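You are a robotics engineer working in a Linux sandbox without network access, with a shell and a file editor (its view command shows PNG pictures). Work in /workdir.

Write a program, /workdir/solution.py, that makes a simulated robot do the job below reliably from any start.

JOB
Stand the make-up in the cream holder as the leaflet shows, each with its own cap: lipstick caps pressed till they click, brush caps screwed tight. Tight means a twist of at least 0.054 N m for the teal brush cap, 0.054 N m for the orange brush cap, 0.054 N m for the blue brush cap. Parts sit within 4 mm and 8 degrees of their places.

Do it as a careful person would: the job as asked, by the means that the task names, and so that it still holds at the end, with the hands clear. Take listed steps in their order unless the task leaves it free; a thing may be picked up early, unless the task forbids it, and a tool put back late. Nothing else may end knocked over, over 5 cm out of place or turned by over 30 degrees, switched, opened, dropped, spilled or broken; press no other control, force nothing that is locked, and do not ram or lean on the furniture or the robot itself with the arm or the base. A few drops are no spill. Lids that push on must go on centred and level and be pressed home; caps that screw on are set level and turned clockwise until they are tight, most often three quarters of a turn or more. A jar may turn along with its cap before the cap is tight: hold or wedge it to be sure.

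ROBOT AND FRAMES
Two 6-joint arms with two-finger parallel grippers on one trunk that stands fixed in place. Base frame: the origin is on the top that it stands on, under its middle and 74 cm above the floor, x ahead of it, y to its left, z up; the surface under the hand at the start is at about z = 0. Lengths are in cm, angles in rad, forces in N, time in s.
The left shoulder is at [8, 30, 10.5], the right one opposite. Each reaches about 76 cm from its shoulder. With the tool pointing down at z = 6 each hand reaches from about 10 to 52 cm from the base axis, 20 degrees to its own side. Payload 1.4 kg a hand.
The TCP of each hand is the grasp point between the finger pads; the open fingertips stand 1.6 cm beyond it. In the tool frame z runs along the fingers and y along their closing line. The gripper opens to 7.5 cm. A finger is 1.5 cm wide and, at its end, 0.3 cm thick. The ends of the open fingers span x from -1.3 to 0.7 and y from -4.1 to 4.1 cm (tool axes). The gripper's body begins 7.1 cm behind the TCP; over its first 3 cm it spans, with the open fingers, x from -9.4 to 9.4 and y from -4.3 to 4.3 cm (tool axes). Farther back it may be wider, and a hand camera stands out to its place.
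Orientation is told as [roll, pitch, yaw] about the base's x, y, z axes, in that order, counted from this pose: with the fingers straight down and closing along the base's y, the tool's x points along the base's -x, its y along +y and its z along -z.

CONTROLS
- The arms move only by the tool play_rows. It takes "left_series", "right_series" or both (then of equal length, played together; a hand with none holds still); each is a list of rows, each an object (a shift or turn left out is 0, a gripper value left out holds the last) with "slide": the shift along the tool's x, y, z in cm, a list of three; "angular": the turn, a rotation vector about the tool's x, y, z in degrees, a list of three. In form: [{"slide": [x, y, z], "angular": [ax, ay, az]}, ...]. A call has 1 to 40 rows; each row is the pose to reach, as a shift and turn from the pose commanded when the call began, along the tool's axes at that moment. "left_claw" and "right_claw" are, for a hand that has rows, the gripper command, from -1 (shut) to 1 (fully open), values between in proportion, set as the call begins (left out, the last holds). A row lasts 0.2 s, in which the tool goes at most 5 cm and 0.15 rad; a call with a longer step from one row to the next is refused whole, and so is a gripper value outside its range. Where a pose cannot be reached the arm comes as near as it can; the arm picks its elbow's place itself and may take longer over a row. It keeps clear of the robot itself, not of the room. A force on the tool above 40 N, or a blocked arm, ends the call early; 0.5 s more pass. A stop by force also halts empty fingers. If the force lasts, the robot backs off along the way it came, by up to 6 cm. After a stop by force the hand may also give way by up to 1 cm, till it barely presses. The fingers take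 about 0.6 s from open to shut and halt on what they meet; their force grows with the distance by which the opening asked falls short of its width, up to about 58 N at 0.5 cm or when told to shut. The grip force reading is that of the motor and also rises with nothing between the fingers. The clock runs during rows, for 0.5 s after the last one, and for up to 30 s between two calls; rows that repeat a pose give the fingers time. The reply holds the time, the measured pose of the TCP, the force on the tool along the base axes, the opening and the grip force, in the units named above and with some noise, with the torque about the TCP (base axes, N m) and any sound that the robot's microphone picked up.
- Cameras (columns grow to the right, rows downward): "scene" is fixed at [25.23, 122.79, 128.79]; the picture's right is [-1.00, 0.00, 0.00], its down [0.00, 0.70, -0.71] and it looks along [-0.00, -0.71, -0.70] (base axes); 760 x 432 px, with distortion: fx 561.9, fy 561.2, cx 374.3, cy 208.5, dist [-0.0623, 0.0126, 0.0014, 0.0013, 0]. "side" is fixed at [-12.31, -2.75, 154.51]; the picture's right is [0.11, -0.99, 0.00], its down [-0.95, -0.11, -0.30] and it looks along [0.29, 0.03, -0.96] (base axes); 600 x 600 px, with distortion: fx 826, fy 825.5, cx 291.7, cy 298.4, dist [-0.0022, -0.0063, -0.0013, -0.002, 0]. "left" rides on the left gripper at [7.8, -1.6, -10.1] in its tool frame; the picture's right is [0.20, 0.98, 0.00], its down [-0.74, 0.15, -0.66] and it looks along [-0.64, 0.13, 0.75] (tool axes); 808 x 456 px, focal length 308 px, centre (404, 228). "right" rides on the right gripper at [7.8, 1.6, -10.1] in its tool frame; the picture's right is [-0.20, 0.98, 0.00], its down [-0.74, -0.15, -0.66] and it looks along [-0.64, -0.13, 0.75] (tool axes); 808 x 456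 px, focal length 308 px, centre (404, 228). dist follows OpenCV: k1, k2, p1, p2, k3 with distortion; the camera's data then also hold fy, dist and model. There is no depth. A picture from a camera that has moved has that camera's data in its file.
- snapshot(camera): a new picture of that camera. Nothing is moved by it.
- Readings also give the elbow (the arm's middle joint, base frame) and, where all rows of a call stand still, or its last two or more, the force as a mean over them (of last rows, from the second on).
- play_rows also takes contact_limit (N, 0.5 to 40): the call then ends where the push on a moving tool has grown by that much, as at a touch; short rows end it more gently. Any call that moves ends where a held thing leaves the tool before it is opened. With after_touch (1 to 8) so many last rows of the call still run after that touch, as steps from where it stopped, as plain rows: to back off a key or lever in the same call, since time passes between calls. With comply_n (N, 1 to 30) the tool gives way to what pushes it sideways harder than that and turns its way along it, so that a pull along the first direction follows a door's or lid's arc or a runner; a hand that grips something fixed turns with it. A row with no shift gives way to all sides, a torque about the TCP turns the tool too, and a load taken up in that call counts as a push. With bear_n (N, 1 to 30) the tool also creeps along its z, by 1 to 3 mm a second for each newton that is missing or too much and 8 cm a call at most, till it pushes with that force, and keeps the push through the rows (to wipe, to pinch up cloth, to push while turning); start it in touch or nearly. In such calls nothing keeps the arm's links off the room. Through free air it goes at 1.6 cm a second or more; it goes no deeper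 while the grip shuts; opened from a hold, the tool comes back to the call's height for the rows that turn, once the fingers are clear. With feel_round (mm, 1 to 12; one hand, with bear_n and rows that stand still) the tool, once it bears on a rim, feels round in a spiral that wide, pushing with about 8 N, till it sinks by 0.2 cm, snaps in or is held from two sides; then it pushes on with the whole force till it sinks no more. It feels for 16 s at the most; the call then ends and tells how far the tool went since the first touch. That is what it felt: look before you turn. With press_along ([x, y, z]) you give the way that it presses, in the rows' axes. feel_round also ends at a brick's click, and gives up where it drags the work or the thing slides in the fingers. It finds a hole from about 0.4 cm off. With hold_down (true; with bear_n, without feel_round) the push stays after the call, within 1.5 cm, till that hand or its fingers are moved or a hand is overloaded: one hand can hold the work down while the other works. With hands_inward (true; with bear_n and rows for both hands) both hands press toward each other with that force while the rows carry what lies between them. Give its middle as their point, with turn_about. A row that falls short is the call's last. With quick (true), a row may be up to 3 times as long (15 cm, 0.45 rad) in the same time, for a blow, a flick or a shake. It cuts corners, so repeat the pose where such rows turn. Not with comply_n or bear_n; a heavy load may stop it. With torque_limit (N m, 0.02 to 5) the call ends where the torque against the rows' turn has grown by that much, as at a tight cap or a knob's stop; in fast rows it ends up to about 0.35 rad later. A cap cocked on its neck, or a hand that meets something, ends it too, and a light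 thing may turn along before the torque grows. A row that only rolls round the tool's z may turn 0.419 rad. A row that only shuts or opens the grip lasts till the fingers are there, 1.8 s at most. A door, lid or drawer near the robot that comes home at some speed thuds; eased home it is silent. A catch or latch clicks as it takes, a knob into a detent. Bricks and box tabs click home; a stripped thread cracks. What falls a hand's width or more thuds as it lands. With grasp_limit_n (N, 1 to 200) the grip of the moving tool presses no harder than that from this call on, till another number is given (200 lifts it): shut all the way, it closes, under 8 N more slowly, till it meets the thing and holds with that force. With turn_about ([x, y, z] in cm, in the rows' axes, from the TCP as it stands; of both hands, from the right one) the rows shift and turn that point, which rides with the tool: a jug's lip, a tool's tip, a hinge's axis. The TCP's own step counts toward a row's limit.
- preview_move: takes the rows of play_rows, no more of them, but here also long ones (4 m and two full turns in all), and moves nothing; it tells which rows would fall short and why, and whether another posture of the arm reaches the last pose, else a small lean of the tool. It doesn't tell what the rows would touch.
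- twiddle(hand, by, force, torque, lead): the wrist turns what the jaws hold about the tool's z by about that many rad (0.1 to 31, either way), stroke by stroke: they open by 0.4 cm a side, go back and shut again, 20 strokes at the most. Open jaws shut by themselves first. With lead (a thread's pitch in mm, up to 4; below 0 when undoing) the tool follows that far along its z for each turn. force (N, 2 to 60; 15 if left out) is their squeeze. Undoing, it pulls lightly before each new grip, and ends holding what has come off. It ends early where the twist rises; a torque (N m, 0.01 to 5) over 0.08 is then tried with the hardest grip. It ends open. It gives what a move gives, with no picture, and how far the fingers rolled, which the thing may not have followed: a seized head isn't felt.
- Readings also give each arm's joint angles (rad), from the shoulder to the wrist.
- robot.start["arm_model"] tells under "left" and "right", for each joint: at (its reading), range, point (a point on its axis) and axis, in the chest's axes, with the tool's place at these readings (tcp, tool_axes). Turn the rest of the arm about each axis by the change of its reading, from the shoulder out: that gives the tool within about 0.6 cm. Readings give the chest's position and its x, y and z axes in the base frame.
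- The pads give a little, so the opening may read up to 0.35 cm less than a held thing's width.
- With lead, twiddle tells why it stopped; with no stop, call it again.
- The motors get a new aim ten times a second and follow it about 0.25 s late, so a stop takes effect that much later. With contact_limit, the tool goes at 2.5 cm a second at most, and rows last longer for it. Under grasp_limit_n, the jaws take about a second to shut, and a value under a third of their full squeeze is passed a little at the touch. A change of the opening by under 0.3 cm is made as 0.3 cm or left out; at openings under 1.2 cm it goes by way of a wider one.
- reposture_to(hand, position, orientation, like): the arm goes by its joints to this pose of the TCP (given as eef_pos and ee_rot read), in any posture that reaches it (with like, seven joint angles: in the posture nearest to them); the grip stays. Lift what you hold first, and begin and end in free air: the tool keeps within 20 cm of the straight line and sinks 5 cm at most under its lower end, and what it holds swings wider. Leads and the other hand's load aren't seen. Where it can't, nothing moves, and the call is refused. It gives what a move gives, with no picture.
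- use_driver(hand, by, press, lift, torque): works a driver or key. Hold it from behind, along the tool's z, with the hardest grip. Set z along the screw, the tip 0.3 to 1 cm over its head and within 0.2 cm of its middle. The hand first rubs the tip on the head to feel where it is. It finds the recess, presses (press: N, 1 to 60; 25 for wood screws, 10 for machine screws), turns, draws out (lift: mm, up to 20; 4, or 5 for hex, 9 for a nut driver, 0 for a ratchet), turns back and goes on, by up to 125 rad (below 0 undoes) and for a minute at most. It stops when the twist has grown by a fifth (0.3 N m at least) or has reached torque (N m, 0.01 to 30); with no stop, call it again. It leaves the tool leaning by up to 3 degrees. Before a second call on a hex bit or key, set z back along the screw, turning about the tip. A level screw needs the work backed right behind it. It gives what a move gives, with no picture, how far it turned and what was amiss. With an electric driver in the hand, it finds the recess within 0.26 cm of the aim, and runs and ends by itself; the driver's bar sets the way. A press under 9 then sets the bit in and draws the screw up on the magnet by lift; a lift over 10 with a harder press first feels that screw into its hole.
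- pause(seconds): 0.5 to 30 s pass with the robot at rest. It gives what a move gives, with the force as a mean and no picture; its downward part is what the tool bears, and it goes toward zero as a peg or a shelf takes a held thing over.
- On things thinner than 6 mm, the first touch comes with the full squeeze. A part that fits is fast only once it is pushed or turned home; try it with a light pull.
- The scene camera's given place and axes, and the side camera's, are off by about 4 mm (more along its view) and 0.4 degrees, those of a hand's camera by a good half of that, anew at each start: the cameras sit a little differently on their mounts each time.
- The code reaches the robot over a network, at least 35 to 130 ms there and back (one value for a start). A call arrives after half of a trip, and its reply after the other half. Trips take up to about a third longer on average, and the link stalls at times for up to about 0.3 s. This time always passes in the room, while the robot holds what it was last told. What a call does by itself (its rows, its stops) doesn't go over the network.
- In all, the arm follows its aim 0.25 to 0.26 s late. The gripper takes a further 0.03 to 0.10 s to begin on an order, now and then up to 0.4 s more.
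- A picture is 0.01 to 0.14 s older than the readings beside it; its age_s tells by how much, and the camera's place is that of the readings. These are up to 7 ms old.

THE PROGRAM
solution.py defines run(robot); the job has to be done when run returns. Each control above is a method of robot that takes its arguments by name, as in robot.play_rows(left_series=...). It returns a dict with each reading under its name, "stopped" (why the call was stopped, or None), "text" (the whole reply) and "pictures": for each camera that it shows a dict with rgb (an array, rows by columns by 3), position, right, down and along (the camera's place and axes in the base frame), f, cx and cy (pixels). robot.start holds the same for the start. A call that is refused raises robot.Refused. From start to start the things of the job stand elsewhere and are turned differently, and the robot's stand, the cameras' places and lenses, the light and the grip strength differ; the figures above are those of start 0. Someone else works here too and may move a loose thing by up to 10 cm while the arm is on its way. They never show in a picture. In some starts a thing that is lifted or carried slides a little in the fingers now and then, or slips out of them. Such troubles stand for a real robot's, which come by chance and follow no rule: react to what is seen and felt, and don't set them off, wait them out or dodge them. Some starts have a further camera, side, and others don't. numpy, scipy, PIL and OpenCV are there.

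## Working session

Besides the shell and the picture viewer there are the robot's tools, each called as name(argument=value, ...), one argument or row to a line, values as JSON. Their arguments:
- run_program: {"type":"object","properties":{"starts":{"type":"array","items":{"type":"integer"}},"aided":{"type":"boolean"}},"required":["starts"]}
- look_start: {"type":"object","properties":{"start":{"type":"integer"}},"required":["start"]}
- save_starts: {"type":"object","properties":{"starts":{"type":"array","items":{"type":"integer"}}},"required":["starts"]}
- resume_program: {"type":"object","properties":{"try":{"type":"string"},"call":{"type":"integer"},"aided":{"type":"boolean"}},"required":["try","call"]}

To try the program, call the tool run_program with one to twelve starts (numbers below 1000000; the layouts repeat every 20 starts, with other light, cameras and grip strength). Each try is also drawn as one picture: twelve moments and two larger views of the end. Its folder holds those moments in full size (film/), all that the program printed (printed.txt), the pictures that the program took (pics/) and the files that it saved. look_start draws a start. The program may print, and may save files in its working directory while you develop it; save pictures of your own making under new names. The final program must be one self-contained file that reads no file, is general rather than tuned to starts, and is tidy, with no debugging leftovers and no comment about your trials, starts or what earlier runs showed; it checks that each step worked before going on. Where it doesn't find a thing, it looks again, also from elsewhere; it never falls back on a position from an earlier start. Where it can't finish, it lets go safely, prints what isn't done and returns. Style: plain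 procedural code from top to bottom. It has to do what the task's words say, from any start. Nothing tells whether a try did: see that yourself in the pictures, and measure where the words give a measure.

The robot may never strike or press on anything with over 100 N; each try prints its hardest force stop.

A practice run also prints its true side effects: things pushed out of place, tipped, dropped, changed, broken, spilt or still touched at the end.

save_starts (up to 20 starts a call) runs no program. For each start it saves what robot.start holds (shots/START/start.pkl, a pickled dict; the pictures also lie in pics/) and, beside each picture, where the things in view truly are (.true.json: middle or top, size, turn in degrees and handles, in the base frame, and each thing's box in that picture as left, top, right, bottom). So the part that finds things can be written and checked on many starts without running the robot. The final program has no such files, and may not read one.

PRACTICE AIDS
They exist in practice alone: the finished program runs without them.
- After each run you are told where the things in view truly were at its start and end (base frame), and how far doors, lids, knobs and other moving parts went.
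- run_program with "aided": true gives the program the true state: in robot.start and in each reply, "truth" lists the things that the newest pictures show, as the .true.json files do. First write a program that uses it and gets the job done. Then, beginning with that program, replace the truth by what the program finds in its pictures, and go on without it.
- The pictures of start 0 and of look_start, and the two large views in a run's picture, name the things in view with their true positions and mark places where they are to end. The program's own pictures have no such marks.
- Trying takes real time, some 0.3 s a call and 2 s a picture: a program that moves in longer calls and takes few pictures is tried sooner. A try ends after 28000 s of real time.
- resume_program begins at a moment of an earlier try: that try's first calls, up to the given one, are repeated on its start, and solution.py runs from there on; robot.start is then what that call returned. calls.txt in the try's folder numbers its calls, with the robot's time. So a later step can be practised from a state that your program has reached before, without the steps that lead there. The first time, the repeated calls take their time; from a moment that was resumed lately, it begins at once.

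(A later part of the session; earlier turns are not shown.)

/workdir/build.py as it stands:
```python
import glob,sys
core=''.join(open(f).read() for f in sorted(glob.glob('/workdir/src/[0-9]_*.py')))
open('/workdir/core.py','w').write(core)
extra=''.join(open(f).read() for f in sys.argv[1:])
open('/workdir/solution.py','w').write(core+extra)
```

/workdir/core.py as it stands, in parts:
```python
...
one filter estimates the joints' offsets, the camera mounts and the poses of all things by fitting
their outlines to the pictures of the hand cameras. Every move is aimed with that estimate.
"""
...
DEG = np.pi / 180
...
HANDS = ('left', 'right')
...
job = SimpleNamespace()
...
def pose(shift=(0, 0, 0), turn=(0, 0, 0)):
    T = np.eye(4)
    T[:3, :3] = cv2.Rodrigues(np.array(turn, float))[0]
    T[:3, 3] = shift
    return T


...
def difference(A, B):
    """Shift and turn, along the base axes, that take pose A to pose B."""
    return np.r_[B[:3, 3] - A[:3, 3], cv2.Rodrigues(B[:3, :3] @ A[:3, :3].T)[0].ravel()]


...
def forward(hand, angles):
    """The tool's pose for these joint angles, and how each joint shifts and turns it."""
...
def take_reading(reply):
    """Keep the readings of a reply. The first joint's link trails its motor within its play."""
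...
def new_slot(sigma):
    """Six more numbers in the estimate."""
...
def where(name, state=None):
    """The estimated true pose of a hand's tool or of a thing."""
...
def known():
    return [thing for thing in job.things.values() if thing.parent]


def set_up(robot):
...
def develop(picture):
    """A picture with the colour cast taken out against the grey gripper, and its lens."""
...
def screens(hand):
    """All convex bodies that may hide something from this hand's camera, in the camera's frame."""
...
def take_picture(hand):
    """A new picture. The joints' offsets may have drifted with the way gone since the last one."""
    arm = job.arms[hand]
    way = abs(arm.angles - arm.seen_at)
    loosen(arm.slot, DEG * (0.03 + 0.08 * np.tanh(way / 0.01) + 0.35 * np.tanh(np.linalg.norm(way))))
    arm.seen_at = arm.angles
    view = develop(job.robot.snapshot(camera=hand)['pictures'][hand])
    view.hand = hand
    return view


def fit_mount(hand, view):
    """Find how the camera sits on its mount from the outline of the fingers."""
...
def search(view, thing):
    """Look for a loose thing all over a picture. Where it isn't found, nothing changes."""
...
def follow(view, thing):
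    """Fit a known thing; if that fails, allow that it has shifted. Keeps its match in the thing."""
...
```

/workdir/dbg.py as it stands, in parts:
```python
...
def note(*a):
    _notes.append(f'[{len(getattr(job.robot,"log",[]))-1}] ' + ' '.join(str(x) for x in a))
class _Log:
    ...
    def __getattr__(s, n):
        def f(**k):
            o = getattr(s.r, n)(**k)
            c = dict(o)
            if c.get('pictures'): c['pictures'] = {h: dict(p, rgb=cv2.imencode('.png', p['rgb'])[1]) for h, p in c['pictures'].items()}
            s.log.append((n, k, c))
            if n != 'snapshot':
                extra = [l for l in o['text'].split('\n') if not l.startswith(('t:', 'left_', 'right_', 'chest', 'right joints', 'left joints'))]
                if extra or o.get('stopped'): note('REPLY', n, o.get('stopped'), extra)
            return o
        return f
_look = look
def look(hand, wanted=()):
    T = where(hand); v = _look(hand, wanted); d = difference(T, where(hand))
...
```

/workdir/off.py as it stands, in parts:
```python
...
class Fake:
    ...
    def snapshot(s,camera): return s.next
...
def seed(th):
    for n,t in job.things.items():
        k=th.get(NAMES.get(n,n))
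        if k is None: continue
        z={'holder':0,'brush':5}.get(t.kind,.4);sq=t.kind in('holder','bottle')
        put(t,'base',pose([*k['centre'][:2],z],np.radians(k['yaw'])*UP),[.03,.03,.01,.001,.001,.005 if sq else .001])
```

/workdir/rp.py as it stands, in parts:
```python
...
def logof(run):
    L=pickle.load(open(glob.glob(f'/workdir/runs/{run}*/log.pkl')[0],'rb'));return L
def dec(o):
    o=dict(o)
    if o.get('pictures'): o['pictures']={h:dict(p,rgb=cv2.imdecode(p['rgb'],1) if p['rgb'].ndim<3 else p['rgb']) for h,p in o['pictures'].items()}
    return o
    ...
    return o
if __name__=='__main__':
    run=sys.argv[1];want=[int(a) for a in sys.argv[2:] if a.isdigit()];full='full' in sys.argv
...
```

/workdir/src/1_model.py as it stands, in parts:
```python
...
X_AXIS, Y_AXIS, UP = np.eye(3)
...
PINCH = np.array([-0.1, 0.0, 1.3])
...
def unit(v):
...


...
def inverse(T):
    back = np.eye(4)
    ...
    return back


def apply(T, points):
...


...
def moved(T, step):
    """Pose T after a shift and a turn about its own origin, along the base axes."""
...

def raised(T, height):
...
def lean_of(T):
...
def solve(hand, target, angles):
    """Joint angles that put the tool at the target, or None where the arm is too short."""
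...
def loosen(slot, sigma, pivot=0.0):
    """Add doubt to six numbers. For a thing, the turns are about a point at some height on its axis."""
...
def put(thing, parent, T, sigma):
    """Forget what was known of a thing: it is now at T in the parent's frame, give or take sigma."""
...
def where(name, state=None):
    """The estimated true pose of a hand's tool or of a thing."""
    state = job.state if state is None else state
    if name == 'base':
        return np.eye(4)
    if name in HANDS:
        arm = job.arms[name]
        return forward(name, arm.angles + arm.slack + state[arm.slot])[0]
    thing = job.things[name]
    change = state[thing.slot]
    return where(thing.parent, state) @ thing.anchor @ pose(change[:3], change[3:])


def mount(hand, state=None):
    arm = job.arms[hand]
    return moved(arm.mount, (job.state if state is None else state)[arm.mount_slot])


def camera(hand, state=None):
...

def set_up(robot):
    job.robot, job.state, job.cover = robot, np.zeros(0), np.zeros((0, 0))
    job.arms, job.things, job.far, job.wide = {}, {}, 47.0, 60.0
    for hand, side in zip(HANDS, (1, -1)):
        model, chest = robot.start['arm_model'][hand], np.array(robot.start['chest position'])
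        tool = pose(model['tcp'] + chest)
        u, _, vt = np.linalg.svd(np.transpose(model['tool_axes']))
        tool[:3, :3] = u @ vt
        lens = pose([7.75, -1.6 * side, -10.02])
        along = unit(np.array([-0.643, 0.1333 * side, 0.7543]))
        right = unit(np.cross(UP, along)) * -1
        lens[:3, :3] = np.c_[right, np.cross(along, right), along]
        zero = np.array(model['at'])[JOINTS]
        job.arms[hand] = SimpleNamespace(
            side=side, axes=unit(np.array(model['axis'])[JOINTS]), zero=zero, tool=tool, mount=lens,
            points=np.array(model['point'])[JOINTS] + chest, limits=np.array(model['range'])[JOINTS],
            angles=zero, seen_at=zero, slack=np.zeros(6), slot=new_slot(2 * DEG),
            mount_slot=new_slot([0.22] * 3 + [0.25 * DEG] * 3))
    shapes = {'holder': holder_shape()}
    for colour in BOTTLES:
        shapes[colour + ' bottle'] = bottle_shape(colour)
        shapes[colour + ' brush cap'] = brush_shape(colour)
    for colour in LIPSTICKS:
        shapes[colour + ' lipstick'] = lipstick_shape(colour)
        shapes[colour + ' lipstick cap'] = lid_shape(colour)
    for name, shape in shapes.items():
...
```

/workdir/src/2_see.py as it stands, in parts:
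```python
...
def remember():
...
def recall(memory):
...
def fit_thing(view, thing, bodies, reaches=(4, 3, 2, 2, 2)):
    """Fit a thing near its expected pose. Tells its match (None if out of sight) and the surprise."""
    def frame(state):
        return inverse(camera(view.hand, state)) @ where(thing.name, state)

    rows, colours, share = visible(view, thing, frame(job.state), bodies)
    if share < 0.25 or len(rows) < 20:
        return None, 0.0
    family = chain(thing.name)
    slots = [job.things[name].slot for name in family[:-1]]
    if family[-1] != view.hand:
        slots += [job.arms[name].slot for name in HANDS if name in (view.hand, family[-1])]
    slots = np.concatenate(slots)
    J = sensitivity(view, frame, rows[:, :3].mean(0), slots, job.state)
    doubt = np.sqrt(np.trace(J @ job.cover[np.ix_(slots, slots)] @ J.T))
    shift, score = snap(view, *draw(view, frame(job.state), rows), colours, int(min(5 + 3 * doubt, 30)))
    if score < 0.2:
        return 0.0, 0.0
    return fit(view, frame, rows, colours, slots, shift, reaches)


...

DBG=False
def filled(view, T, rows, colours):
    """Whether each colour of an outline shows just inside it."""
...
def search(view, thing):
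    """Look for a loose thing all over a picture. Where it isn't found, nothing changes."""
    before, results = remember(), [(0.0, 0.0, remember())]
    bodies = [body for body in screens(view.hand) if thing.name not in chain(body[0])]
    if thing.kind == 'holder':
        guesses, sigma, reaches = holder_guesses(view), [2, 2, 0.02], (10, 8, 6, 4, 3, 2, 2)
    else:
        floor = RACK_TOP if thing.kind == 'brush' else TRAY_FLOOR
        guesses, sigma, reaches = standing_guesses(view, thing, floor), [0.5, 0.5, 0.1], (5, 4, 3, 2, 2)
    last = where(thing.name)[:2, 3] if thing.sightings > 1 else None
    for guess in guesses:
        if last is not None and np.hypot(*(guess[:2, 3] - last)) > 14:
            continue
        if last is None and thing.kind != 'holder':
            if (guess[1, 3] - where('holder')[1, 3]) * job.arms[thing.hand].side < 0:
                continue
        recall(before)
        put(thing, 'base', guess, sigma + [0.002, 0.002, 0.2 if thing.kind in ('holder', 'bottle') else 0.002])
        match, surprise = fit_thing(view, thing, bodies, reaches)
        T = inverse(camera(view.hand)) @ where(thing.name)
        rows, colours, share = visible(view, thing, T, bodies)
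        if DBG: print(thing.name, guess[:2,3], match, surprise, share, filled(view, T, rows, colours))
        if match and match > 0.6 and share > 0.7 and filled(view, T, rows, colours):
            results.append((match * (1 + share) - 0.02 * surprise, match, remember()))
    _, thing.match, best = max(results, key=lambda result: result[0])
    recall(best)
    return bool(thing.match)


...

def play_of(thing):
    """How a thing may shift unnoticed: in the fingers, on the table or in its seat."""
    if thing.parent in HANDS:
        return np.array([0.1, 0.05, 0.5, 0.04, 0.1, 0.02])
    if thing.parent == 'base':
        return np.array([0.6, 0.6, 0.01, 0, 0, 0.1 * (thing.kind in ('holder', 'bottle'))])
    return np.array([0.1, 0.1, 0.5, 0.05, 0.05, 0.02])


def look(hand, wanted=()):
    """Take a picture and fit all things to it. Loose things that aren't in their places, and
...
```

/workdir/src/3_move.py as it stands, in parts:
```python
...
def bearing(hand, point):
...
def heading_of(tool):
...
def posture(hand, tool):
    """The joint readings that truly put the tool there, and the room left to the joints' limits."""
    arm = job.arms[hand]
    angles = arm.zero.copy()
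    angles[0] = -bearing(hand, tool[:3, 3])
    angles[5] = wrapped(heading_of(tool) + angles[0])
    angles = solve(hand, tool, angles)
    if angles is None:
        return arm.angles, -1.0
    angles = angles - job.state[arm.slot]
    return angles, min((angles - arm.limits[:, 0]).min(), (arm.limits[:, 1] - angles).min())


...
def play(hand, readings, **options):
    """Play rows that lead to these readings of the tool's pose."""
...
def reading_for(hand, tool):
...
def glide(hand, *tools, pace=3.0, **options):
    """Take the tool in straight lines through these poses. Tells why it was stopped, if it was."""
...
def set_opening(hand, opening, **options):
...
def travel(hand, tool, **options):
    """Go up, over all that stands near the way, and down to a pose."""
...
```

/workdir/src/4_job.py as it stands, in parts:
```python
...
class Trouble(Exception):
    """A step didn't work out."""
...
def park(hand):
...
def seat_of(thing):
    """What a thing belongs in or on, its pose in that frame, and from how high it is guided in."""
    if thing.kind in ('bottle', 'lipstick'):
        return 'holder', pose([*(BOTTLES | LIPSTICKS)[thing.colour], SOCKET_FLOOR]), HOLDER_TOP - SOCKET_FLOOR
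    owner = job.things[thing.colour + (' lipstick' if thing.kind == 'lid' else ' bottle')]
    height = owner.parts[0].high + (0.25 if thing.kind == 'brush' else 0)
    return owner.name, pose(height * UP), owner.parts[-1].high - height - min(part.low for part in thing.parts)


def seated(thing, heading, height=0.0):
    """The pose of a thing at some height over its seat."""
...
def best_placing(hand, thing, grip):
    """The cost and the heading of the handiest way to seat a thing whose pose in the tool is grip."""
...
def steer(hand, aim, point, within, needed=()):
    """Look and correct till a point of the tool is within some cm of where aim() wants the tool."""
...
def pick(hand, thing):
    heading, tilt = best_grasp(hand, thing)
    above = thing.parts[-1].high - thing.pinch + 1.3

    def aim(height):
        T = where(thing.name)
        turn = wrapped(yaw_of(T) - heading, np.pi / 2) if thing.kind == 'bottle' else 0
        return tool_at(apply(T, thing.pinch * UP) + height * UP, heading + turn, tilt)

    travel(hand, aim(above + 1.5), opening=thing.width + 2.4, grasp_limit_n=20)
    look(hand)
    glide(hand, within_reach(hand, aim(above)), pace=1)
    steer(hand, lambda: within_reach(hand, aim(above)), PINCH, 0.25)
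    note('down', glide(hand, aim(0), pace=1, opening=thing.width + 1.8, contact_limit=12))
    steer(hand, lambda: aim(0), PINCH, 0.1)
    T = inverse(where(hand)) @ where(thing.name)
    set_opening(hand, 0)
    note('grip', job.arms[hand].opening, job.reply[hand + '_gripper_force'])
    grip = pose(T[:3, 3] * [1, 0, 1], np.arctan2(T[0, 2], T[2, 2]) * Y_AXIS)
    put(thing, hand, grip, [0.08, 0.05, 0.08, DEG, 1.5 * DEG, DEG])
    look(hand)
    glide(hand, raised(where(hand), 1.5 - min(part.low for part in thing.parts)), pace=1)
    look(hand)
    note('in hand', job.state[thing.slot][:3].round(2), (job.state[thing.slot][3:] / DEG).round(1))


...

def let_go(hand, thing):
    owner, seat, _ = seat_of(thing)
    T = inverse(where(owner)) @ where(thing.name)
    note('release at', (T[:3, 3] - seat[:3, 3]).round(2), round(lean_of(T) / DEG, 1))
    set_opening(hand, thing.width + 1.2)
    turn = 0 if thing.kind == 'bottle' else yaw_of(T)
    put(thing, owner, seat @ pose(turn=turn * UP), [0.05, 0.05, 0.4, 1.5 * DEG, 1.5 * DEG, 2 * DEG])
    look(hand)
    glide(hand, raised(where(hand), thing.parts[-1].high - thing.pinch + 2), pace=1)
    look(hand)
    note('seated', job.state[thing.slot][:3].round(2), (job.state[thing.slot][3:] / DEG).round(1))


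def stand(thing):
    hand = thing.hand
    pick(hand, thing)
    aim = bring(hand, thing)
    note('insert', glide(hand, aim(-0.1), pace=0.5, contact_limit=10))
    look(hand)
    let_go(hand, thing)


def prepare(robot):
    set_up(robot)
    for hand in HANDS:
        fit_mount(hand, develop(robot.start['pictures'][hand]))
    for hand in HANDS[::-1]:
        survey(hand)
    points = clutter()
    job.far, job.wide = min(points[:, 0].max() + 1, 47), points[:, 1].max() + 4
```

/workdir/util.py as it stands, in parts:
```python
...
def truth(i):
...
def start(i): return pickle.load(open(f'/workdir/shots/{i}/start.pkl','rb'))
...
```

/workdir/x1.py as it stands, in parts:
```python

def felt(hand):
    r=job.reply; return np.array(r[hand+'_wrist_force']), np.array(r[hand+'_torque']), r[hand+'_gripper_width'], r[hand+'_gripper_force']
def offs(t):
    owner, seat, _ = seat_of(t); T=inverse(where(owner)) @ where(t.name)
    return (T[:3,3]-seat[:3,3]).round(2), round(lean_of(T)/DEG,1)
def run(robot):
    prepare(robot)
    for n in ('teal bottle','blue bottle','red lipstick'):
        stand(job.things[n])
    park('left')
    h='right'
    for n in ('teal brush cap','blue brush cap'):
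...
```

View /workdir/v/a.png

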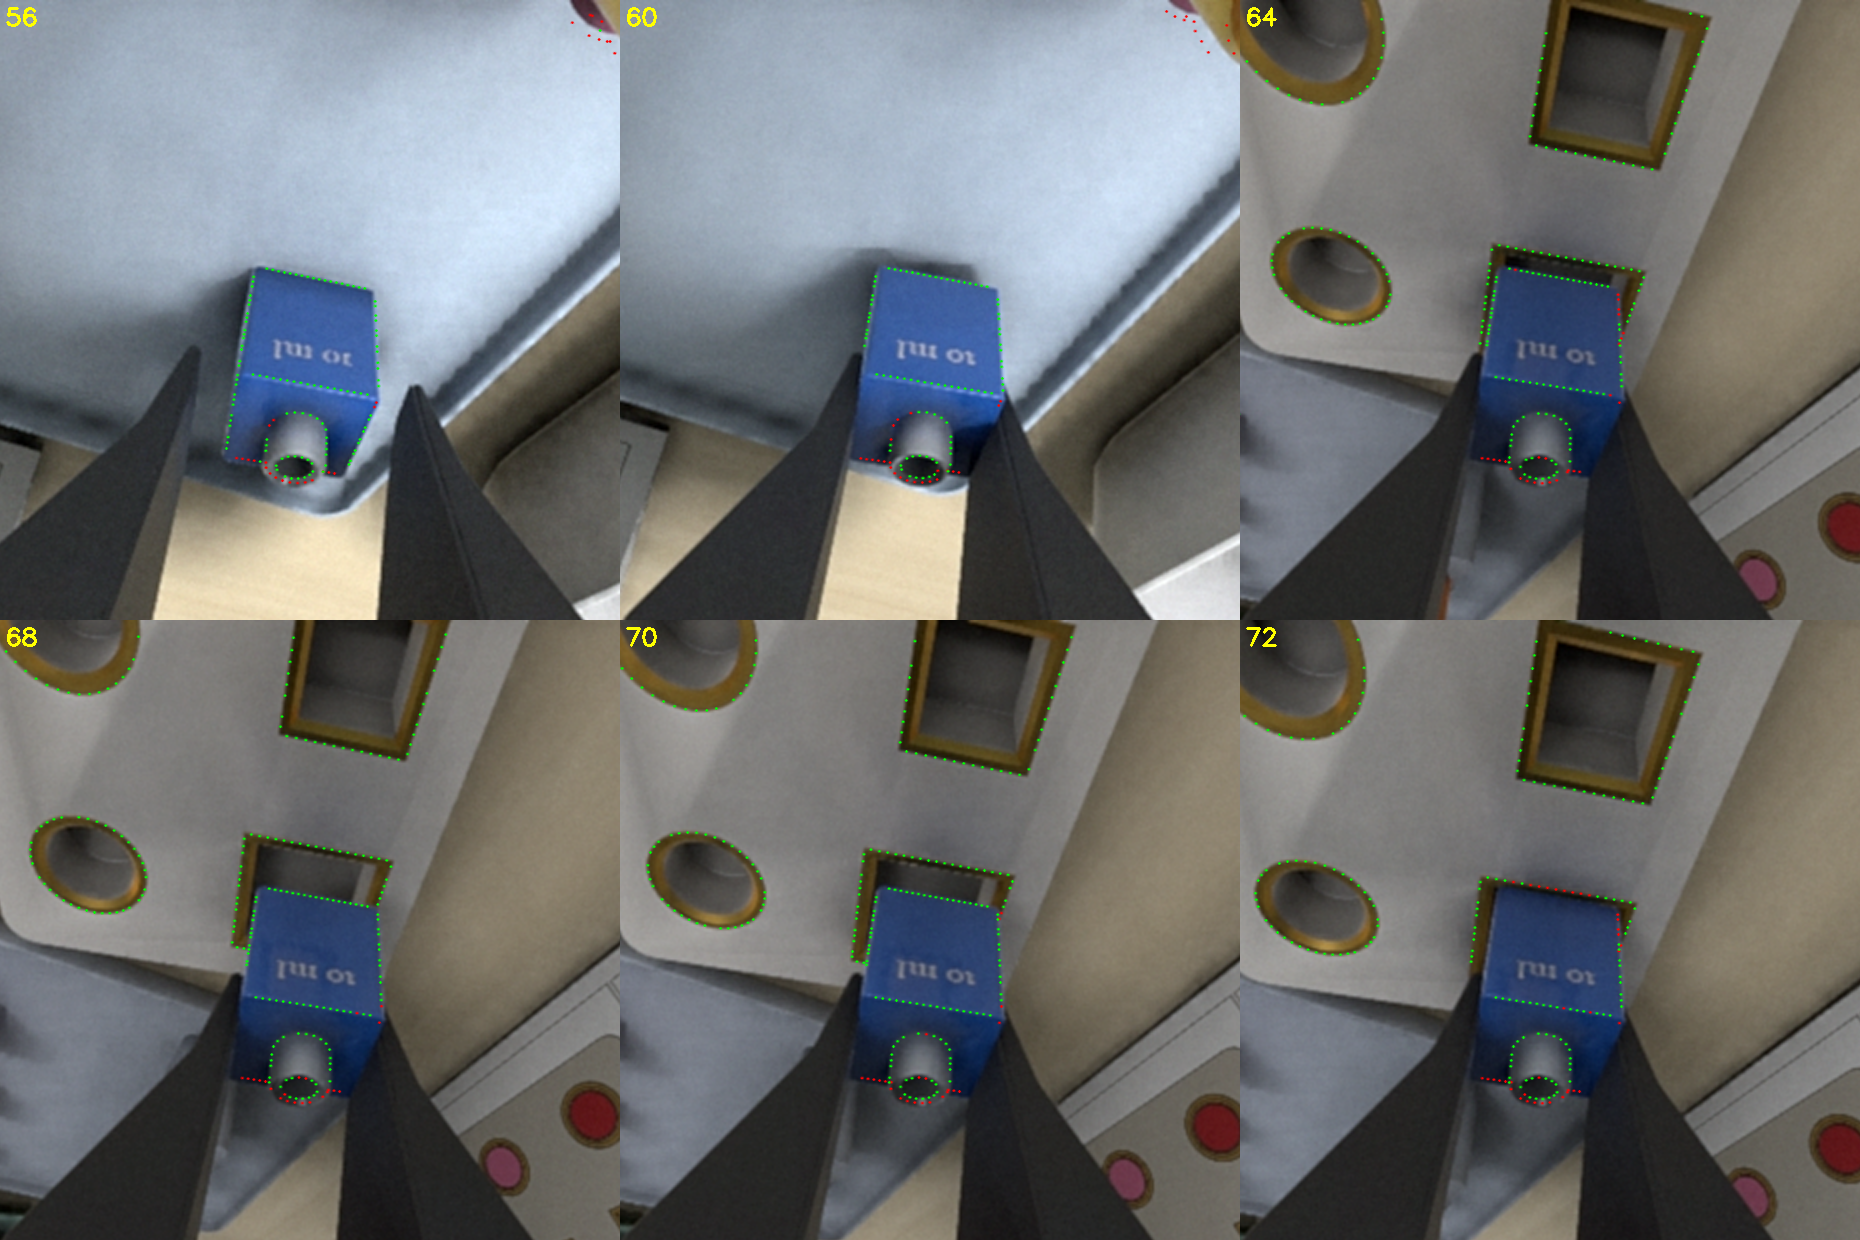

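```bash
cd /workdir && cat > t17.py <<'E'
"""filter-only replay to test the sag model"""
import sys
from rp import logof,dec
from off import *
import core
def replay(run,start_no,sag,drift=1.0,verbose=False):
    L=logof(run);R=Fake(L[0][2]);set_up(R)
    for h in HANDS:
        job.arms[h].sag=new_slot(np.array([1e-6,1,1,2,2,1e-6])*sag*DEG+1e-9)
        fit_mount(h,develop(R.start['pictures'][h]))
    seed(truth(start_no))
    out=[];first={'left':1,'right':1}
    for i,(n,k,o) in enumerate(L[1:],1):
        if n=='snapshot':
            h=k['camera'];R.next=dec(o)
            if first[h]:
                H=job.things['holder'];keep=(H.parent,H.anchor,job.state[H.slot].copy())
                v=take_picture(h);H.parent=None;H.sightings=0
                ok=search(v,H)
                if not ok: H.parent,H.anchor=keep[:2];continue
                # tie to truth
                T=where('holder');d=difference(T,keep[1])[[0,1,5]];idx=H.slot[[0,1,5]];d[:2]=T[:2,:2].T@d[:2]
                K=job.cover[:,idx]@np.linalg.inv(job.cover[np.ix_(idx,idx)]+np.diag([.03,.03,.005])**2)
                job.state=job.state+K@d;job.cover=job.cover-K@job.cover[idx];first[h]=0;continue
            T=where(h);a=job.arms[h];way=np.linalg.norm(a.angles-a.seen_at)
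            v=take_picture(h);B=screens(h);ms=[]
            for t in sorted(known(),key=lambda t:t.kind!='holder'):
                follow(v,t)
                if t.match: ms.append(t.match)
            d=difference(T,where(h));out.append((way,*d,np.mean(ms) if ms else np.nan))
            if verbose and way>.3: print(i,h,d[:3].round(2),(d[3:]/DEG).round(1),(job.state[a.slot]/DEG).round(1),(job.state[a.sag]/DEG).round(2))
        else:
            take_reading(o)
            for h in HANDS:
                if k.get(h+'_claw')==-1:
                    P=where(h)[:3,3];t=min((t for t in known() if t.kind!='holder'),key=lambda t:np.linalg.norm(where(t.name)[:2,3]-P[:2]))
                    if np.linalg.norm(where(t.name)[:2,3]-P[:2])<2: t.parent=None
    out=np.array(out);big=out[:,0]>.3
    print(run,'sag',sag,'rms big',np.sqrt((out[big,1:4]**2).mean(0)).round(2),(np.sqrt((out[big,4:7]**2).mean(0))/DEG).round(2),'small',np.sqrt((out[~big,1:4]**2).mean(0)).round(3),'match',np.nanmean(out[:,7]).round(3),[ (job.state[job.arms[h].sag]/DEG).round(2)[1:5] for h in HANDS])
_where=core.where
def where2(name,state=None):
    state=job.state if state is None else state
    if name in HANDS:
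        a=job.arms[name];q=a.angles+a.slack
        if getattr(a,'key',None) is not a.angles:
            T,J=forward(name,a.angles);r=T[:3,:3]@np.array([-3,0,-12.]);a.lever=-(J[2]+np.cross(J[3:].T,r)[:,2])/10;a.key=a.angles
            if not hasattr(a,'l0'): a.l0=a.lever.copy()
        return forward(name,q+state[a.slot]+(state[a.sag]*(a.lever-a.l0) if hasattr(a,'sag') else 0))[0]
    return _where(name,state)
core.where=where=where2
if __name__=='__main__':
    for run,s in (('009',4),('006_start6',6),('005_start5',5),('005_start9',9)):
        for sag in (0,1): replay(run,s,sag,verbose=run=='009' and sag==1)
E
time python t17.py
```

```text
009 sag 0 rms big [0.3  0.18 0.3 ] [0.56 0.54 0.19] small [0.055 0.062 0.029] match 0.761 [array([0., 0., 0., 0.]), array([0., 0., 0., 0.])]
6 right [ 0.1  -0.08  0.3 ] [ 0.4 -0.5 -0.3] [-0.8 -1.5  1.4 -0.9 -1.9  1.4] [0. 0. 0. 0. 0. 0.]
8 right [0.07 0.02 0.07] [ 0.3 -0.  -0.1] [-1.  -1.4  1.1 -0.8 -2.2  1.4] [0. 0. 0. 0. 0. 0.]
17 left [-0.27  0.04  0.11] [-0.4  0.2 -0.4] [ 0.4  0.1 -0.2  0.4  0.2  3.5] [0. 0. 0. 0. 0. 0.]
19 left [-0.07 -0.17  0.02] [-0.4 -0.3 -0.3] [ 0.7 -0.2  0.1  0.1 -0.   3.5] [0. 0. 0. 0. 0. 0.]
26 left [-0.16  0.5   0.19] [ 0.1  0.3 -0.1] [ 0.4  0.1 -0.3  0.3  0.2  2.5] [0. 0. 0. 0. 0. 0.]
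40 left [ 0.4  -0.16 -0.41] [ 0.2 -0.3 -0.1] [ 0.   0.9 -0.6 -0.2  0.3  2. ] [0. 0. 0. 0. 0. 0.]
50 left [-0.44 -0.21  0.2 ] [-0.2  0.4 -0.4] [ 0.3  0.2 -0.3  0.4  0.1  1.9] [0. 0. 0. 0. 0. 0.]
62 left [ 0.79 -0.01 -0.63] [ 0.4 -0.9  0.3] [-0.   0.8 -0.6 -0.4  0.8  1.6] [0. 0. 0. 0. 0. 0.]
78 left [-0.4  -0.19  0.03] [-0.6  0.1  0.1] [ 0.2  0.5 -0.4 -0.2  0.2  1.9] [0. 0. 0. 0. 0. 0.]
88 left [ 0.07 -0.01 -0.12] [ 0.3 -0.  -0.1] [ 0.1  0.7 -0.4 -0.3  0.4  1.7] [0. 0. 0. 0. 0. 0.]
99 right [ 0.42 -0.3   0.16] [-0.4 -0.9  0. ] [-1.3 -1.2  0.7 -1.2 -1.8  0.9] [0. 0. 0. 0. 0. 0.]
111 right [-0.3  -0.46 -0.93] [-2.   1.3  0.3] [-1.2 -0.5  1.7 -0.7 -1.7  0.6] [0. 0. 0. 0. 0. 0.]
145 right [0.32 0.19 0.38] [ 0.3 -0.7  0. ] [-1.5 -0.5  1.3 -0.9 -1.5  0.5] [0. 0. 0. 0. 0. 0.]
150 right [0.44 0.13 0.42] [ 0.6 -1.1  0.1] [-1.6 -0.7  0.5 -1.  -2.1  0.3] [0. 0. 0. 0. 0. 0.]
160 right [-0.26 -0.05 -0.38] [-0.7  0.9  0.1] [-1.5 -0.2  0.7 -0.5 -2.   0.4] [0. 0. 0. 0. 0. 0.]
179 right [0.09 0.18 0.1 ] [ 0.1 -0.3  0. ] [-1.4 -0.2  0.5 -0.6 -1.9  0.5] [0. 0. 0. 0. 0. 0.]
182 right [-0.08 -0.16 -0.09] [-0.2  0.2  0. ] [-1.5 -0.3  0.9 -0.6 -1.8  0.4] [0. 0. 0. 0. 0. 0.]
188 right [0.11 0.07 0.1 ] [ 0.1 -0.3 -0.1] [-1.5 -0.3  0.6 -0.6 -1.8  0.5] [0. 0. 0. 0. 0. 0.]
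191 right [-0.09 -0.06 -0.08] [-0.1  0.2  0.1] [-1.5 -0.4  0.9 -0.6 -1.8  0.4] [0. 0. 0. 0. 0. 0.]
197 right [0.1  0.1  0.06] [ 0.2 -0.1 -0.1] [-1.5 -0.2  0.6 -0.6 -1.9  0.5] [0. 0. 0. 0. 0. 0.]
200 right [-0.06 -0.1  -0.05] [-0.1  0.2  0.2] [-1.6 -0.3  0.8 -0.6 -2.   0.3] [0. 0. 0. 0. 0. 0.]
206 right [0.08 0.1  0.05] [ 0.1 -0.1 -0.2] [-1.5 -0.2  0.6 -0.6 -2.   0.5] [0. 0. 0. 0. 0. 0.]
209 right [-0.08 -0.06 -0.02] [-0.2  0.1  0.1] [-1.5 -0.3  0.7 -0.5 -1.8  0.4] [0. 0. 0. 0. 0. 0.]
215 right [0.15 0.05 0.02] [ 0.2 -0.1 -0.1] [-1.6 -0.1  0.5 -0.7 -1.9  0.4] [0. 0. 0. 0. 0. 0.]
218 right [-0.13 -0.06 -0.01] [-0.2  0.2  0.2] [-1.5 -0.2  0.7 -0.5 -1.9  0.3] [0. 0. 0. 0. 0. 0.]
226 right [ 0.33 -0.13  0.25] [ 0.4 -0.8 -0.1] [-2.1 -0.5  0.3 -0.8 -2.1 -0.2] [0. 0. 0. 0. 0. 0.]
236 right [-0.53 -0.12 -0.38] [-1.3  0.7  0.1] [-1.7 -0.1  1.  -0.4 -2.1 -0. ] [0. 0. 0. 0. 0. 0.]
009 sag 1 rms big [0.3  0.18 0.3 ] [0.56 0.54 0.19] small [0.055 0.062 0.029] match 0.761 [array([0., 0., 0., 0.]), array([0., 0., 0., 0.])]Traceback (most recent call last):
  File "/workdir/t17.py", line 53, in <module>
    for sag in (0,1): replay(run,s,sag,verbose=run=='009' and sag==1)
                      ~~~~~~^^^^^^^^^^^^^^^^^^^^^^^^^^^^^^^^^^^^^^^^^
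  File "/workdir/t17.py", line 38, in replay
    out=np.array(out);big=out[:,0]>.3
                          ~~~^^^^^
IndexError: too many indices for array: array is 1-dimensional, but 2 were indexed

real	0m45.667s
user	0m44.487s
sys	0m1.473s
```

```bash
cd /workdir && python - <<'E'
s=open('t17.py').read()
a=s.index('_where=core.where');b=s.index("if __name__")
s=s[:a]+'''
_tr=core.take_reading
def take_reading(o):
    _tr(o)
    for h,a in job.arms.items():
        T,J=forward(h,a.angles);r=T[:3,:3]@np.array([-3,0,-12.]);lever=-(J[2]+np.cross(J[3:].T,r)[:,2])/10
        if hasattr(a,'sag') and hasattr(a,'lever'):
            F=np.eye(len(job.state));F[a.slot,a.sag]=lever-a.lever
            job.state=F@job.state;job.cover=F@job.cover@F.T
        a.lever=lever
'''+s[b:]
s=s.replace("(('009',4),('006_start6',6),('005_start5',5),('005_start9',9))","(('009',4),('008',4),('006_start6',6),('006_start4',4))").replace("verbose=run=='009' and sag==1","verbose=False")
open('t17.py','w').write(s)
E
time python t17.py
```

```text
009 sag 0 rms big [0.3  0.18 0.3 ] [0.57 0.54 0.19] small [0.056 0.062 0.029] match 0.762 [array([ 0., -0.,  0., -0.]), array([ 0., -0., -0.,  0.])]
009 sag 1 rms big [0.31 0.19 0.27] [0.53 0.54 0.19] small [0.056 0.063 0.031] match 0.76 [array([ 0.32, -0.81,  1.41, -1.35]), array([ 0.19, -0.36,  0.11,  0.34])]
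008 sag 0 rms big [0.27 0.22 0.21] [0.3  0.33 0.45] small [0.048 0.056 0.029] match 0.819 [array([ 0., -0.,  0., -0.]), array([ 0.,  0.,  0., -0.])]
008 sag 1 rms big [0.26 0.22 0.2 ] [0.28 0.34 0.4 ] small [0.048 0.057 0.037] match 0.821 [array([ 0.31, -0.6 ,  0.31, -1.89]), array([ 0.08,  0.36,  0.07, -0.04])]Traceback (most recent call last):
  File "/workdir/t17.py", line 52, in <module>
    for sag in (0,1): replay(run,s,sag,verbose=False)
                      ~~~~~~^^^^^^^^^^^^^^^^^^^^^^^^^
  File "/workdir/t17.py", line 38, in replay
    out=np.array(out);big=out[:,0]>.3
                          ~~~^^^^^
IndexError: too many indices for array: array is 1-dimensional, but 2 were indexed

real	1m10.513s
user	1m42.623s
sys	0m2.306s
```

```bash
cd /workdir && python - <<'E'
s=open('t17.py').read()
a=s.index('\n_tr=core');b=s.index("if __name__")
s=s[:a]+'''
_where=core.where;_loosen=core.loosen
def where(name,state=None):
    state=job.state if state is None else state
    if name in HANDS:
        a=job.arms[name];x=state[a.slot]
        T=forward(name,a.angles+a.slack+x[:6])[0]
        if len(x)>6: T=pose(a.points[0])@pose(x[6:9],x[9:12])@pose(-a.points[0])@T@pose(x[12:15],x[15:18])
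        return T
    return _where(name,state)
core.where=where
core.loosen=lambda slot,sigma,pivot=0:_loosen(slot[:6],sigma,pivot)
'''+s[b:]
s=s.replace("job.arms[h].sag=new_slot(np.array([1e-6,1,1,2,2,1e-6])*sag*DEG+1e-9)","job.arms[h].sag=np.r_[new_slot(np.array([.3,.3,.3,DEG,DEG,1e-6])*sag[0]+1e-7),new_slot(np.array([.3,.3,.3,DEG,DEG,1e-6])*sag[1]+1e-7)];job.arms[h].slot=np.r_[job.arms[h].slot,job.arms[h].sag]")
s=s.replace("[ (job.state[job.arms[h].sag]/DEG).round(2)[1:5] for h in HANDS]","*['\\n   '+str((job.state[job.arms[h].sag]/([1,1,1,DEG,DEG,DEG]*2)).round(2)) for h in HANDS]")
s=s.replace("(('009',4),('008',4),('006_start6',6),('006_start4',4))","(('009',4),('008',4),('007',4))").replace("for sag in (0,1)","for sag in ((1,0),(0,1))")
open('t18.py','w').write(s)
E
time python t18.py
```

```text
009 sag (1, 0) rms big [0.26 0.2  0.12] [0.39 0.42 0.21] small [0.05  0.055 0.027] match 0.768 
   [-0.11 -0.49  0.1   0.27 -1.4   0.   -0.   -0.   -0.   -0.    0.   -0.  ] 
   [ 0.19 -0.66 -0.22 -0.7  -1.16 -0.    0.    0.    0.    0.   -0.   -0.  ]
009 sag (0, 1) rms big [0.3  0.17 0.3 ] [0.59 0.5  0.29] small [0.058 0.057 0.033] match 0.765 
   [-0.   -0.    0.    0.   -0.   -0.   -0.04  0.02 -0.25 -0.73  0.9  -0.  ] 
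   [-0.   -0.   -0.   -0.   -0.   -0.    0.11  0.    0.22 -0.01 -0.06  0.  ]
008 sag (1, 0) rms big [0.17 0.13 0.13] [0.21 0.31 0.27] small [0.048 0.041 0.033] match 0.811 
   [-0.4  -0.83  0.19  0.51 -1.34  0.    0.   -0.    0.   -0.    0.    0.  ] 
   [-0.06 -0.19 -0.1  -0.04 -0.9  -0.    0.    0.    0.   -0.   -0.    0.  ]
008 sag (0, 1) rms big [0.19 0.18 0.25] [0.39 0.27 0.46] small [0.057 0.043 0.034] match 0.821 
   [-0.   -0.    0.    0.   -0.   -0.    0.03 -0.06 -0.33 -0.36  1.   -0.  ] 
   [-0.   -0.   -0.    0.   -0.   -0.   -0.02  0.05  0.02 -0.11 -0.53  0.  ]Traceback (most recent call last):
  File "/workdir/t18.py", line 54, in <module>
    for sag in ((1,0),(0,1)): replay(run,s,sag,verbose=False)
                              ~~~~~~^^^^^^^^^^^^^^^^^^^^^^^^^
  File "/workdir/t18.py", line 7, in replay
    L=logof(run);R=Fake(L[0][2]);set_up(R)
  File "/workdir/rp.py", line 5, in logof
    L=pickle.load(open(glob.glob(f'/workdir/runs/{run}*/log.pkl')[0],'rb'));return L
                       ~~~~~~~~~~~~~~~~~~~~~~~~~~~~~~~~~~~~~~~~~~^^^
IndexError: list index out of range

real	1m36.231s
user	1m34.698s
sys	0m1.874s
```

```bash
cd /workdir && python - <<'E'
import re
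def sub(f,a,b,n=1):
    s=open(f).read(); assert s.count(a)>=1,(f,a); open(f,'w').write(s.replace(a,b))
m='src/1_model.py'
sub(m,"        return forward(name, arm.angles + arm.slack + state[arm.slot])[0]","        return foot(name, state) @ forward(name, arm.angles + arm.slack + state[arm.slot])[0]")
sub(m,'''def mount(hand, state=None):''','''def foot(hand, state):
    """How an arm stands off its given place."""
    arm = job.arms[hand]
    return moved(pose(arm.points[0]), state[arm.foot_slot]) @ pose(-arm.points[0])


def mount(hand, state=None):''')
sub(m,"            mount_slot=new_slot([0.22] * 3 + [0.25 * DEG] * 3))","            foot_slot=new_slot([0.4, 0.4, 0.3, DEG, DEG, 0.001]), mount_slot=new_slot([0.22] * 3 + [0.25 * DEG] * 3))")
sub(m,'''def set_up(robot):''','''def observe(quantity, value, sigma):
    """Update the estimate with the knowledge that a quantity has this value."""
    before = quantity(job.state)
    slope = np.array([quantity(job.state + 1e-4 * step) - before for step in np.eye(len(job.state))]) / 1e-4
    gain = job.cover @ slope / (slope @ job.cover @ slope + sigma ** 2)
    job.state = job.state + gain * (value - before)
    job.cover = job.cover - np.outer(gain, slope @ job.cover)


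def set_up(robot):''')
s='src/2_see.py'
sub(s,"        slots += [job.arms[name].slot for name in HANDS if name in (view.hand, family[-1])]","        slots += [np.r_[arm.slot, arm.foot_slot] for name, arm in job.arms.items() if name in (view.hand, family[-1])]")
sub(s,"DBG=False\n","")
sub(s,"        if DBG: print(thing.name, guess[:2,3], match, surprise, share, filled(view, T, rows, colours))\n","")
sub(s,'''def play_of(thing):''','''def fit_grip(view, thing, grip):
    """Find afresh how a thing sits in the fingers, trying several distances from the camera."""
    before, results = remember(), []
    sight = unit(apply(grip, thing.pinch * UP) - mount(view.hand)[:3, 3]) * [1, 0, 1]
    for depth in (0, -0.25, 0.25, -0.5, 0.5):
        recall(before)
        put(thing, view.hand, pose(depth * sight) @ grip, [0.25, 0.06, 0.25, DEG, 1.5 * DEG, DEG])
        match, surprise = fit_thing(view, thing, screens(view.hand))
        results.append(((match or 0) - 0.05 * abs(depth) - 0.01 * surprise, match or 0, remember()))
    _, thing.match, best = max(results, key=lambda result: result[0])
    recall(best)


def play_of(thing):''')
v='src/3_move.py'
sub(v,"    angles = solve(hand, tool, angles)\n","    angles = solve(hand, inverse(foot(hand, job.state)) @ tool, angles)\n")
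j='src/4_job.py'
t=open(j).read()
a=t.index("    put(thing, hand, grip, [0.08");b=t.index("def let_go")
t=t[:a]+'''    fit_grip(take_picture(hand), thing, grip)
    note('regrip', thing.match, difference(grip, inverse(where(hand)) @ where(thing.name))[:3].round(2))
    glide(hand, raised(where(hand), 1.5 - min(part.low for part in thing.parts)), pace=1)
    look(hand)
    note('in hand', difference(grip, inverse(where(hand)) @ where(thing.name))[:3].round(2), (job.state[thing.slot][3:] / DEG).round(1))


def gap_of(thing, state=None):
    """How high a thing is over its seat."""
    owner, seat, _ = seat_of(thing)
    return (inverse(where(owner, state) @ seat) @ where(thing.name, state))[2, 3]


def push_of(hand):
    return job.reply[hand + '_wrist_force'][2]


def insert(hand, thing):
    """Carry a thing to its seat and lower it. Where it catches on the rim, lift it and aim anew."""
    owner, seat, entry = seat_of(thing)
    heading = best_placing(hand, thing, inverse(where(hand)) @ where(thing.name))[1]

    def aim(height, aside=0.0):
        return seated(thing, heading, height) @ pose(aside * X_AXIS) @ inverse(where(thing.name)) @ where(hand)

    travel(hand, aim(entry + 2.5))
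    look(hand)
    for aside in (0, 0, 0.2, -0.2, 0.35, -0.35):
        tip = apply(inverse(where(hand)) @ where(thing.name), min(part.low for part in thing.parts) * UP)
        glide(hand, aim(entry + 0.7, aside), pace=1)
        steer(hand, lambda: aim(entry + 0.7, aside), tip, 0.07)
        while True:
            height = max(gap_of(thing) - 1.5, -0.8)
            glide(hand, aim(height, aside), pace=0.4)
            look(hand)
            note('lowered', round(height, 2), offs(thing), felt(hand))
            if height < -0.7 or gap_of(thing) > height + 0.6:
                break
        if gap_of(thing) < 0.45:
            return
        if abs(gap_of(thing) - entry) < 0.5:
            loosen(thing.slot, 0.5 * play_of(thing), thing.pinch)
            observe(lambda state: gap_of(thing, state), entry - 0.1, 0.1)
            look(hand)
            note('touch', offs(thing))
    raise Trouble('it does not go into its place')


'''+t[b:]
a=t.index("def stand(thing)");b=t.index("def prepare")
t=t[:a]+'''def stand(thing):
    pick(thing.hand, thing)
    insert(thing.hand, thing)
    let_go(thing.hand, thing)


'''+t[b:]
t=t.replace("(0.25 if thing.kind == 'brush' else 0)","(0.4 if thing.kind == 'brush' else 0)")
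open(j,'w').write(t)
d=open('dbg.py').read()
d=d.replace("_look = look\n",'''def felt(hand):
    r=job.reply; return f"F{r[hand+'_wrist_force']} M{r[hand+'_torque']} w{r[hand+'_gripper_width']} g{r[hand+'_gripper_force']}"
def offs(t):
    owner, seat, _ = seat_of(t); T=inverse(where(owner)) @ where(t.name)
    return f'{(T[:3,3]-seat[:3,3]).round(2)} lean {lean_of(T)/DEG:.1f}'
def true(*words):
    L=job.robot.log[-1][2].get('truth') or []
    if isinstance(L,dict): L=L.get('things',L)
    return ' | '.join(f"{t['name'][:12]} {t['centre']} y{t['yaw']} t{t['tilt']}" for t in L if any(w in t['name'] for w in words))
_look = look
''').replace("('t:', 'left_', 'right_', 'chest', 'right joints', 'left joints')","('t:', 'left_', 'right_', 'chest', 'right joints', 'left joints', 'truth')")
open('dbg.py','w').write(d)
E
cat > x2.py <<'E'


def spin(h,c,T0,a):
    return pose(c,-a*UP)@pose(-c)@T0
def run(robot):
    prepare(robot)
    for n in ('teal bottle','blue bottle','red lipstick','pink lipstick'):
        stand(job.things[n])
    park('left')
    h='right'
    for n in ('teal brush cap','blue brush cap'):
        t=job.things[n]
        pick(h,t); insert(h,t)
        G=inverse(where(h))@where(n); B=job.things[t.colour+' bottle']
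        hd=heading_of(where(h)); words=(t.colour,'holder')
        def at(a,z): return pose(where(B.name)[:3,3]+(3.8+z)*UP,a*UP)@inverse(G)
        a0=bearing(h,where(n)[:3,3])+50*DEG; z=0
        for stroke in range(8):
            set_opening(h,2.9); put(t,B.name,inverse(where(B.name))@where(n),[.05,.05,.2,.02,.02,.001])
            glide(h,at(a0,0)); steer(h,lambda:at(a0,0),PINCH,0.08); note('open at',offs(t),true(*words))
            set_opening(h,0); put(t,h,inverse(where(h))@where(n),[.05,.05,.1,.02,.02,.001])
            c=where(n)[:3,3]; T0=raised(where(h),-0.4)
            if n[0]=='t':
                for k in range(0,7):
                    glide(h,spin(h,c,T0,k*16*DEG)); job.robot.snapshot(camera=h)
                    note('turn',stroke,k,felt(h),round(heading_of(job.arms[h].read)/DEG,1),true(*words))
            else:
                glide(h,T0)
                play(h,[reading_for(h,spin(h,c,T0,k*3*DEG)) for k in range(1,33)],torque_limit=0.07); job.robot.snapshot(camera=h)
                note('turn',stroke,felt(h),round(heading_of(job.arms[h].read)/DEG,1),true(*words))
            look(h); note('at',offs(t))
        let_go(h,t)
        glide(h,raised(where(h),4))
    for n in ('red lipstick cap','pink lipstick cap'):
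        t=job.things[n]
        pick(h,t); insert(h,t); note(true(t.colour))
        set_opening(h,0,grasp_limit_n=35)
        for f in ((6,10,14,18,22,26) if n[0]=='r' else (24,)):
            play(h,[job.arms[h].read]*(12 if n[0]=='r' else 30),bear_n=f,press_along=(-where(h)[2,:3]).tolist()); look(h)
            note('press',f,felt(h),offs(t),job.arms[h].read[:3,3],true(t.colour,'holder'))
        play(h,[job.arms[h].read]*12,bear_n=1,press_along=(-where(h)[2,:3]).tolist()); look(h); note('eased',felt(h),offs(t),job.arms[h].read[:3,3],true(t.colour,'holder'))
        let_go(h,t); note(true(t.colour,'holder'))
    park(h)
E
python build.py x2.py dbg.py && python -c "import solution"
```

```text
(no output)
```

run_program(
  starts=[4],
  aided=true,
)

```text
start 4: the program ran to its end; ended at 682 s after 438 calls; force stops 2, the hardest at 46 N; side effects: none; picture: runs/010_start4/film.png
truly, at the start (base frame, cm): cream make-up holder middle [32.1, -2.5, 1.5], turned -73.0 degrees; red lipstick middle [29.1, 13.5, 3.6], turned -89.0 degrees; pink lipstick middle [28.8, 24.3, 3.6], turned -89.0 degrees; purple lipstick middle [28.9, 18.9, 3.6], turned -89.0 degrees; teal nail varnish middle [37.9, 19.1, 2.6], turned -99.0 degrees; orange lip gloss middle [38.1, 13.7, 3.7], turned -87.0 degrees; blue nail varnish middle [37.8, 24.5, 2.6], turned -75.0 degrees; red lipstick cap middle [27.9, -24.1, 2.5], turned 91.0 degrees; pink lipstick cap middle [28.0, -29.5, 2.5], turned 91.0 degrees; purple lipstick cap middle [27.9, -18.7, 2.5], turned 91.0 degrees; teal brush cap middle [37.0, -29.4, 5.7], turned 91.0 degrees; orange brush cap middle [36.9, -18.6, 4.6], turned 91.0 degrees; blue brush cap middle [36.9, -24.0, 5.7], turned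 91.0 degrees; grey cap tray middle [32.4, -24.0, 2.5], turned -89.0 degrees; blue make-up tray middle [33.4, 19.0, 0.7], turned -89.0 degrees; white laundry basket middle [29.3, 44.2, 3.0], turned 0.0 degrees
truly, at the end (base frame, cm): cream make-up holder middle [35.8, 4.0, 1.5], turned -86.0 degrees; red lipstick middle [32.7, 9.2, 4.4], turned -103.0 degrees; pink lipstick middle [33.0, 3.9, 4.4], turned 172.0 degrees; purple lipstick middle [29.6, 21.7, 3.6], turned -86.0 degrees; teal nail varnish middle [37.5, 9.5, 3.9], turned -176.0 degrees; orange lip gloss middle [38.9, 16.8, 3.7], turned -85.0 degrees; blue nail varnish middle [38.8, -1.3, 3.4], turned -176.0 degrees; red lipstick cap middle [27.9, -24.1, 2.5], turned 91.0 degrees; pink lipstick cap middle [28.0, -29.5, 2.5], turned 91.0 degrees; purple lipstick cap middle [27.9, -18.7, 2.5], turned 91.0 degrees; teal brush cap middle [35.9, 9.4, 5.4], turned -22.0 degrees; orange brush cap middle [36.9, -18.6, 4.6], turned 91.0 degrees; blue brush cap middle [36.9, -24.0, 5.7], turned 91.0 degrees; blue make-up tray middle [34.1, 22.2, 0.7], turned -86.0 degrees; make-up leaflet middle [56.1, -1.2, 13.3], turned -90.0 degrees; white laundry basket middle [29.3, 44.5, 3.0], turned 1.0 degrees
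~~^^^^^^^^^^^^^^^^^^^^^^^^^^^^^^^^^^^^^^^^^^^^^^^^^^^^^^^^^^^^^^^^^^^^^
  File "solution.py", line 910, in travel
    return glide(hand, *stops, **options)
  File "solution.py", line 877, in glide
    stopped = play(hand, rows[first:first + 38] + rows[first:first + 38][-1:], **options)['stopped']
              ~~~~^^^^^^^^^^^^^^^^^^^^^^^^^^^^^^^^^^^^^^^^^^^^^^^^^^^^^^^^^^^^^^^^^^^^^^^
  File "solution.py", line 853, in play
    take_reading(job.robot.play_rows(**{hand + '_series': rows}, **options))
                 ~~~~~~~~~~~~~~~~~~~^^^^^^^^^^^^^^^^^^^^^^^^^^^^^^^^^^^^^^^
  File "solution.py", line 1162, in f
    o = getattr(s.r, n)(**k)
           ~~~~~~~~~~~~^^
Refused: row 1 steps farther than a row can; nothing moved
```

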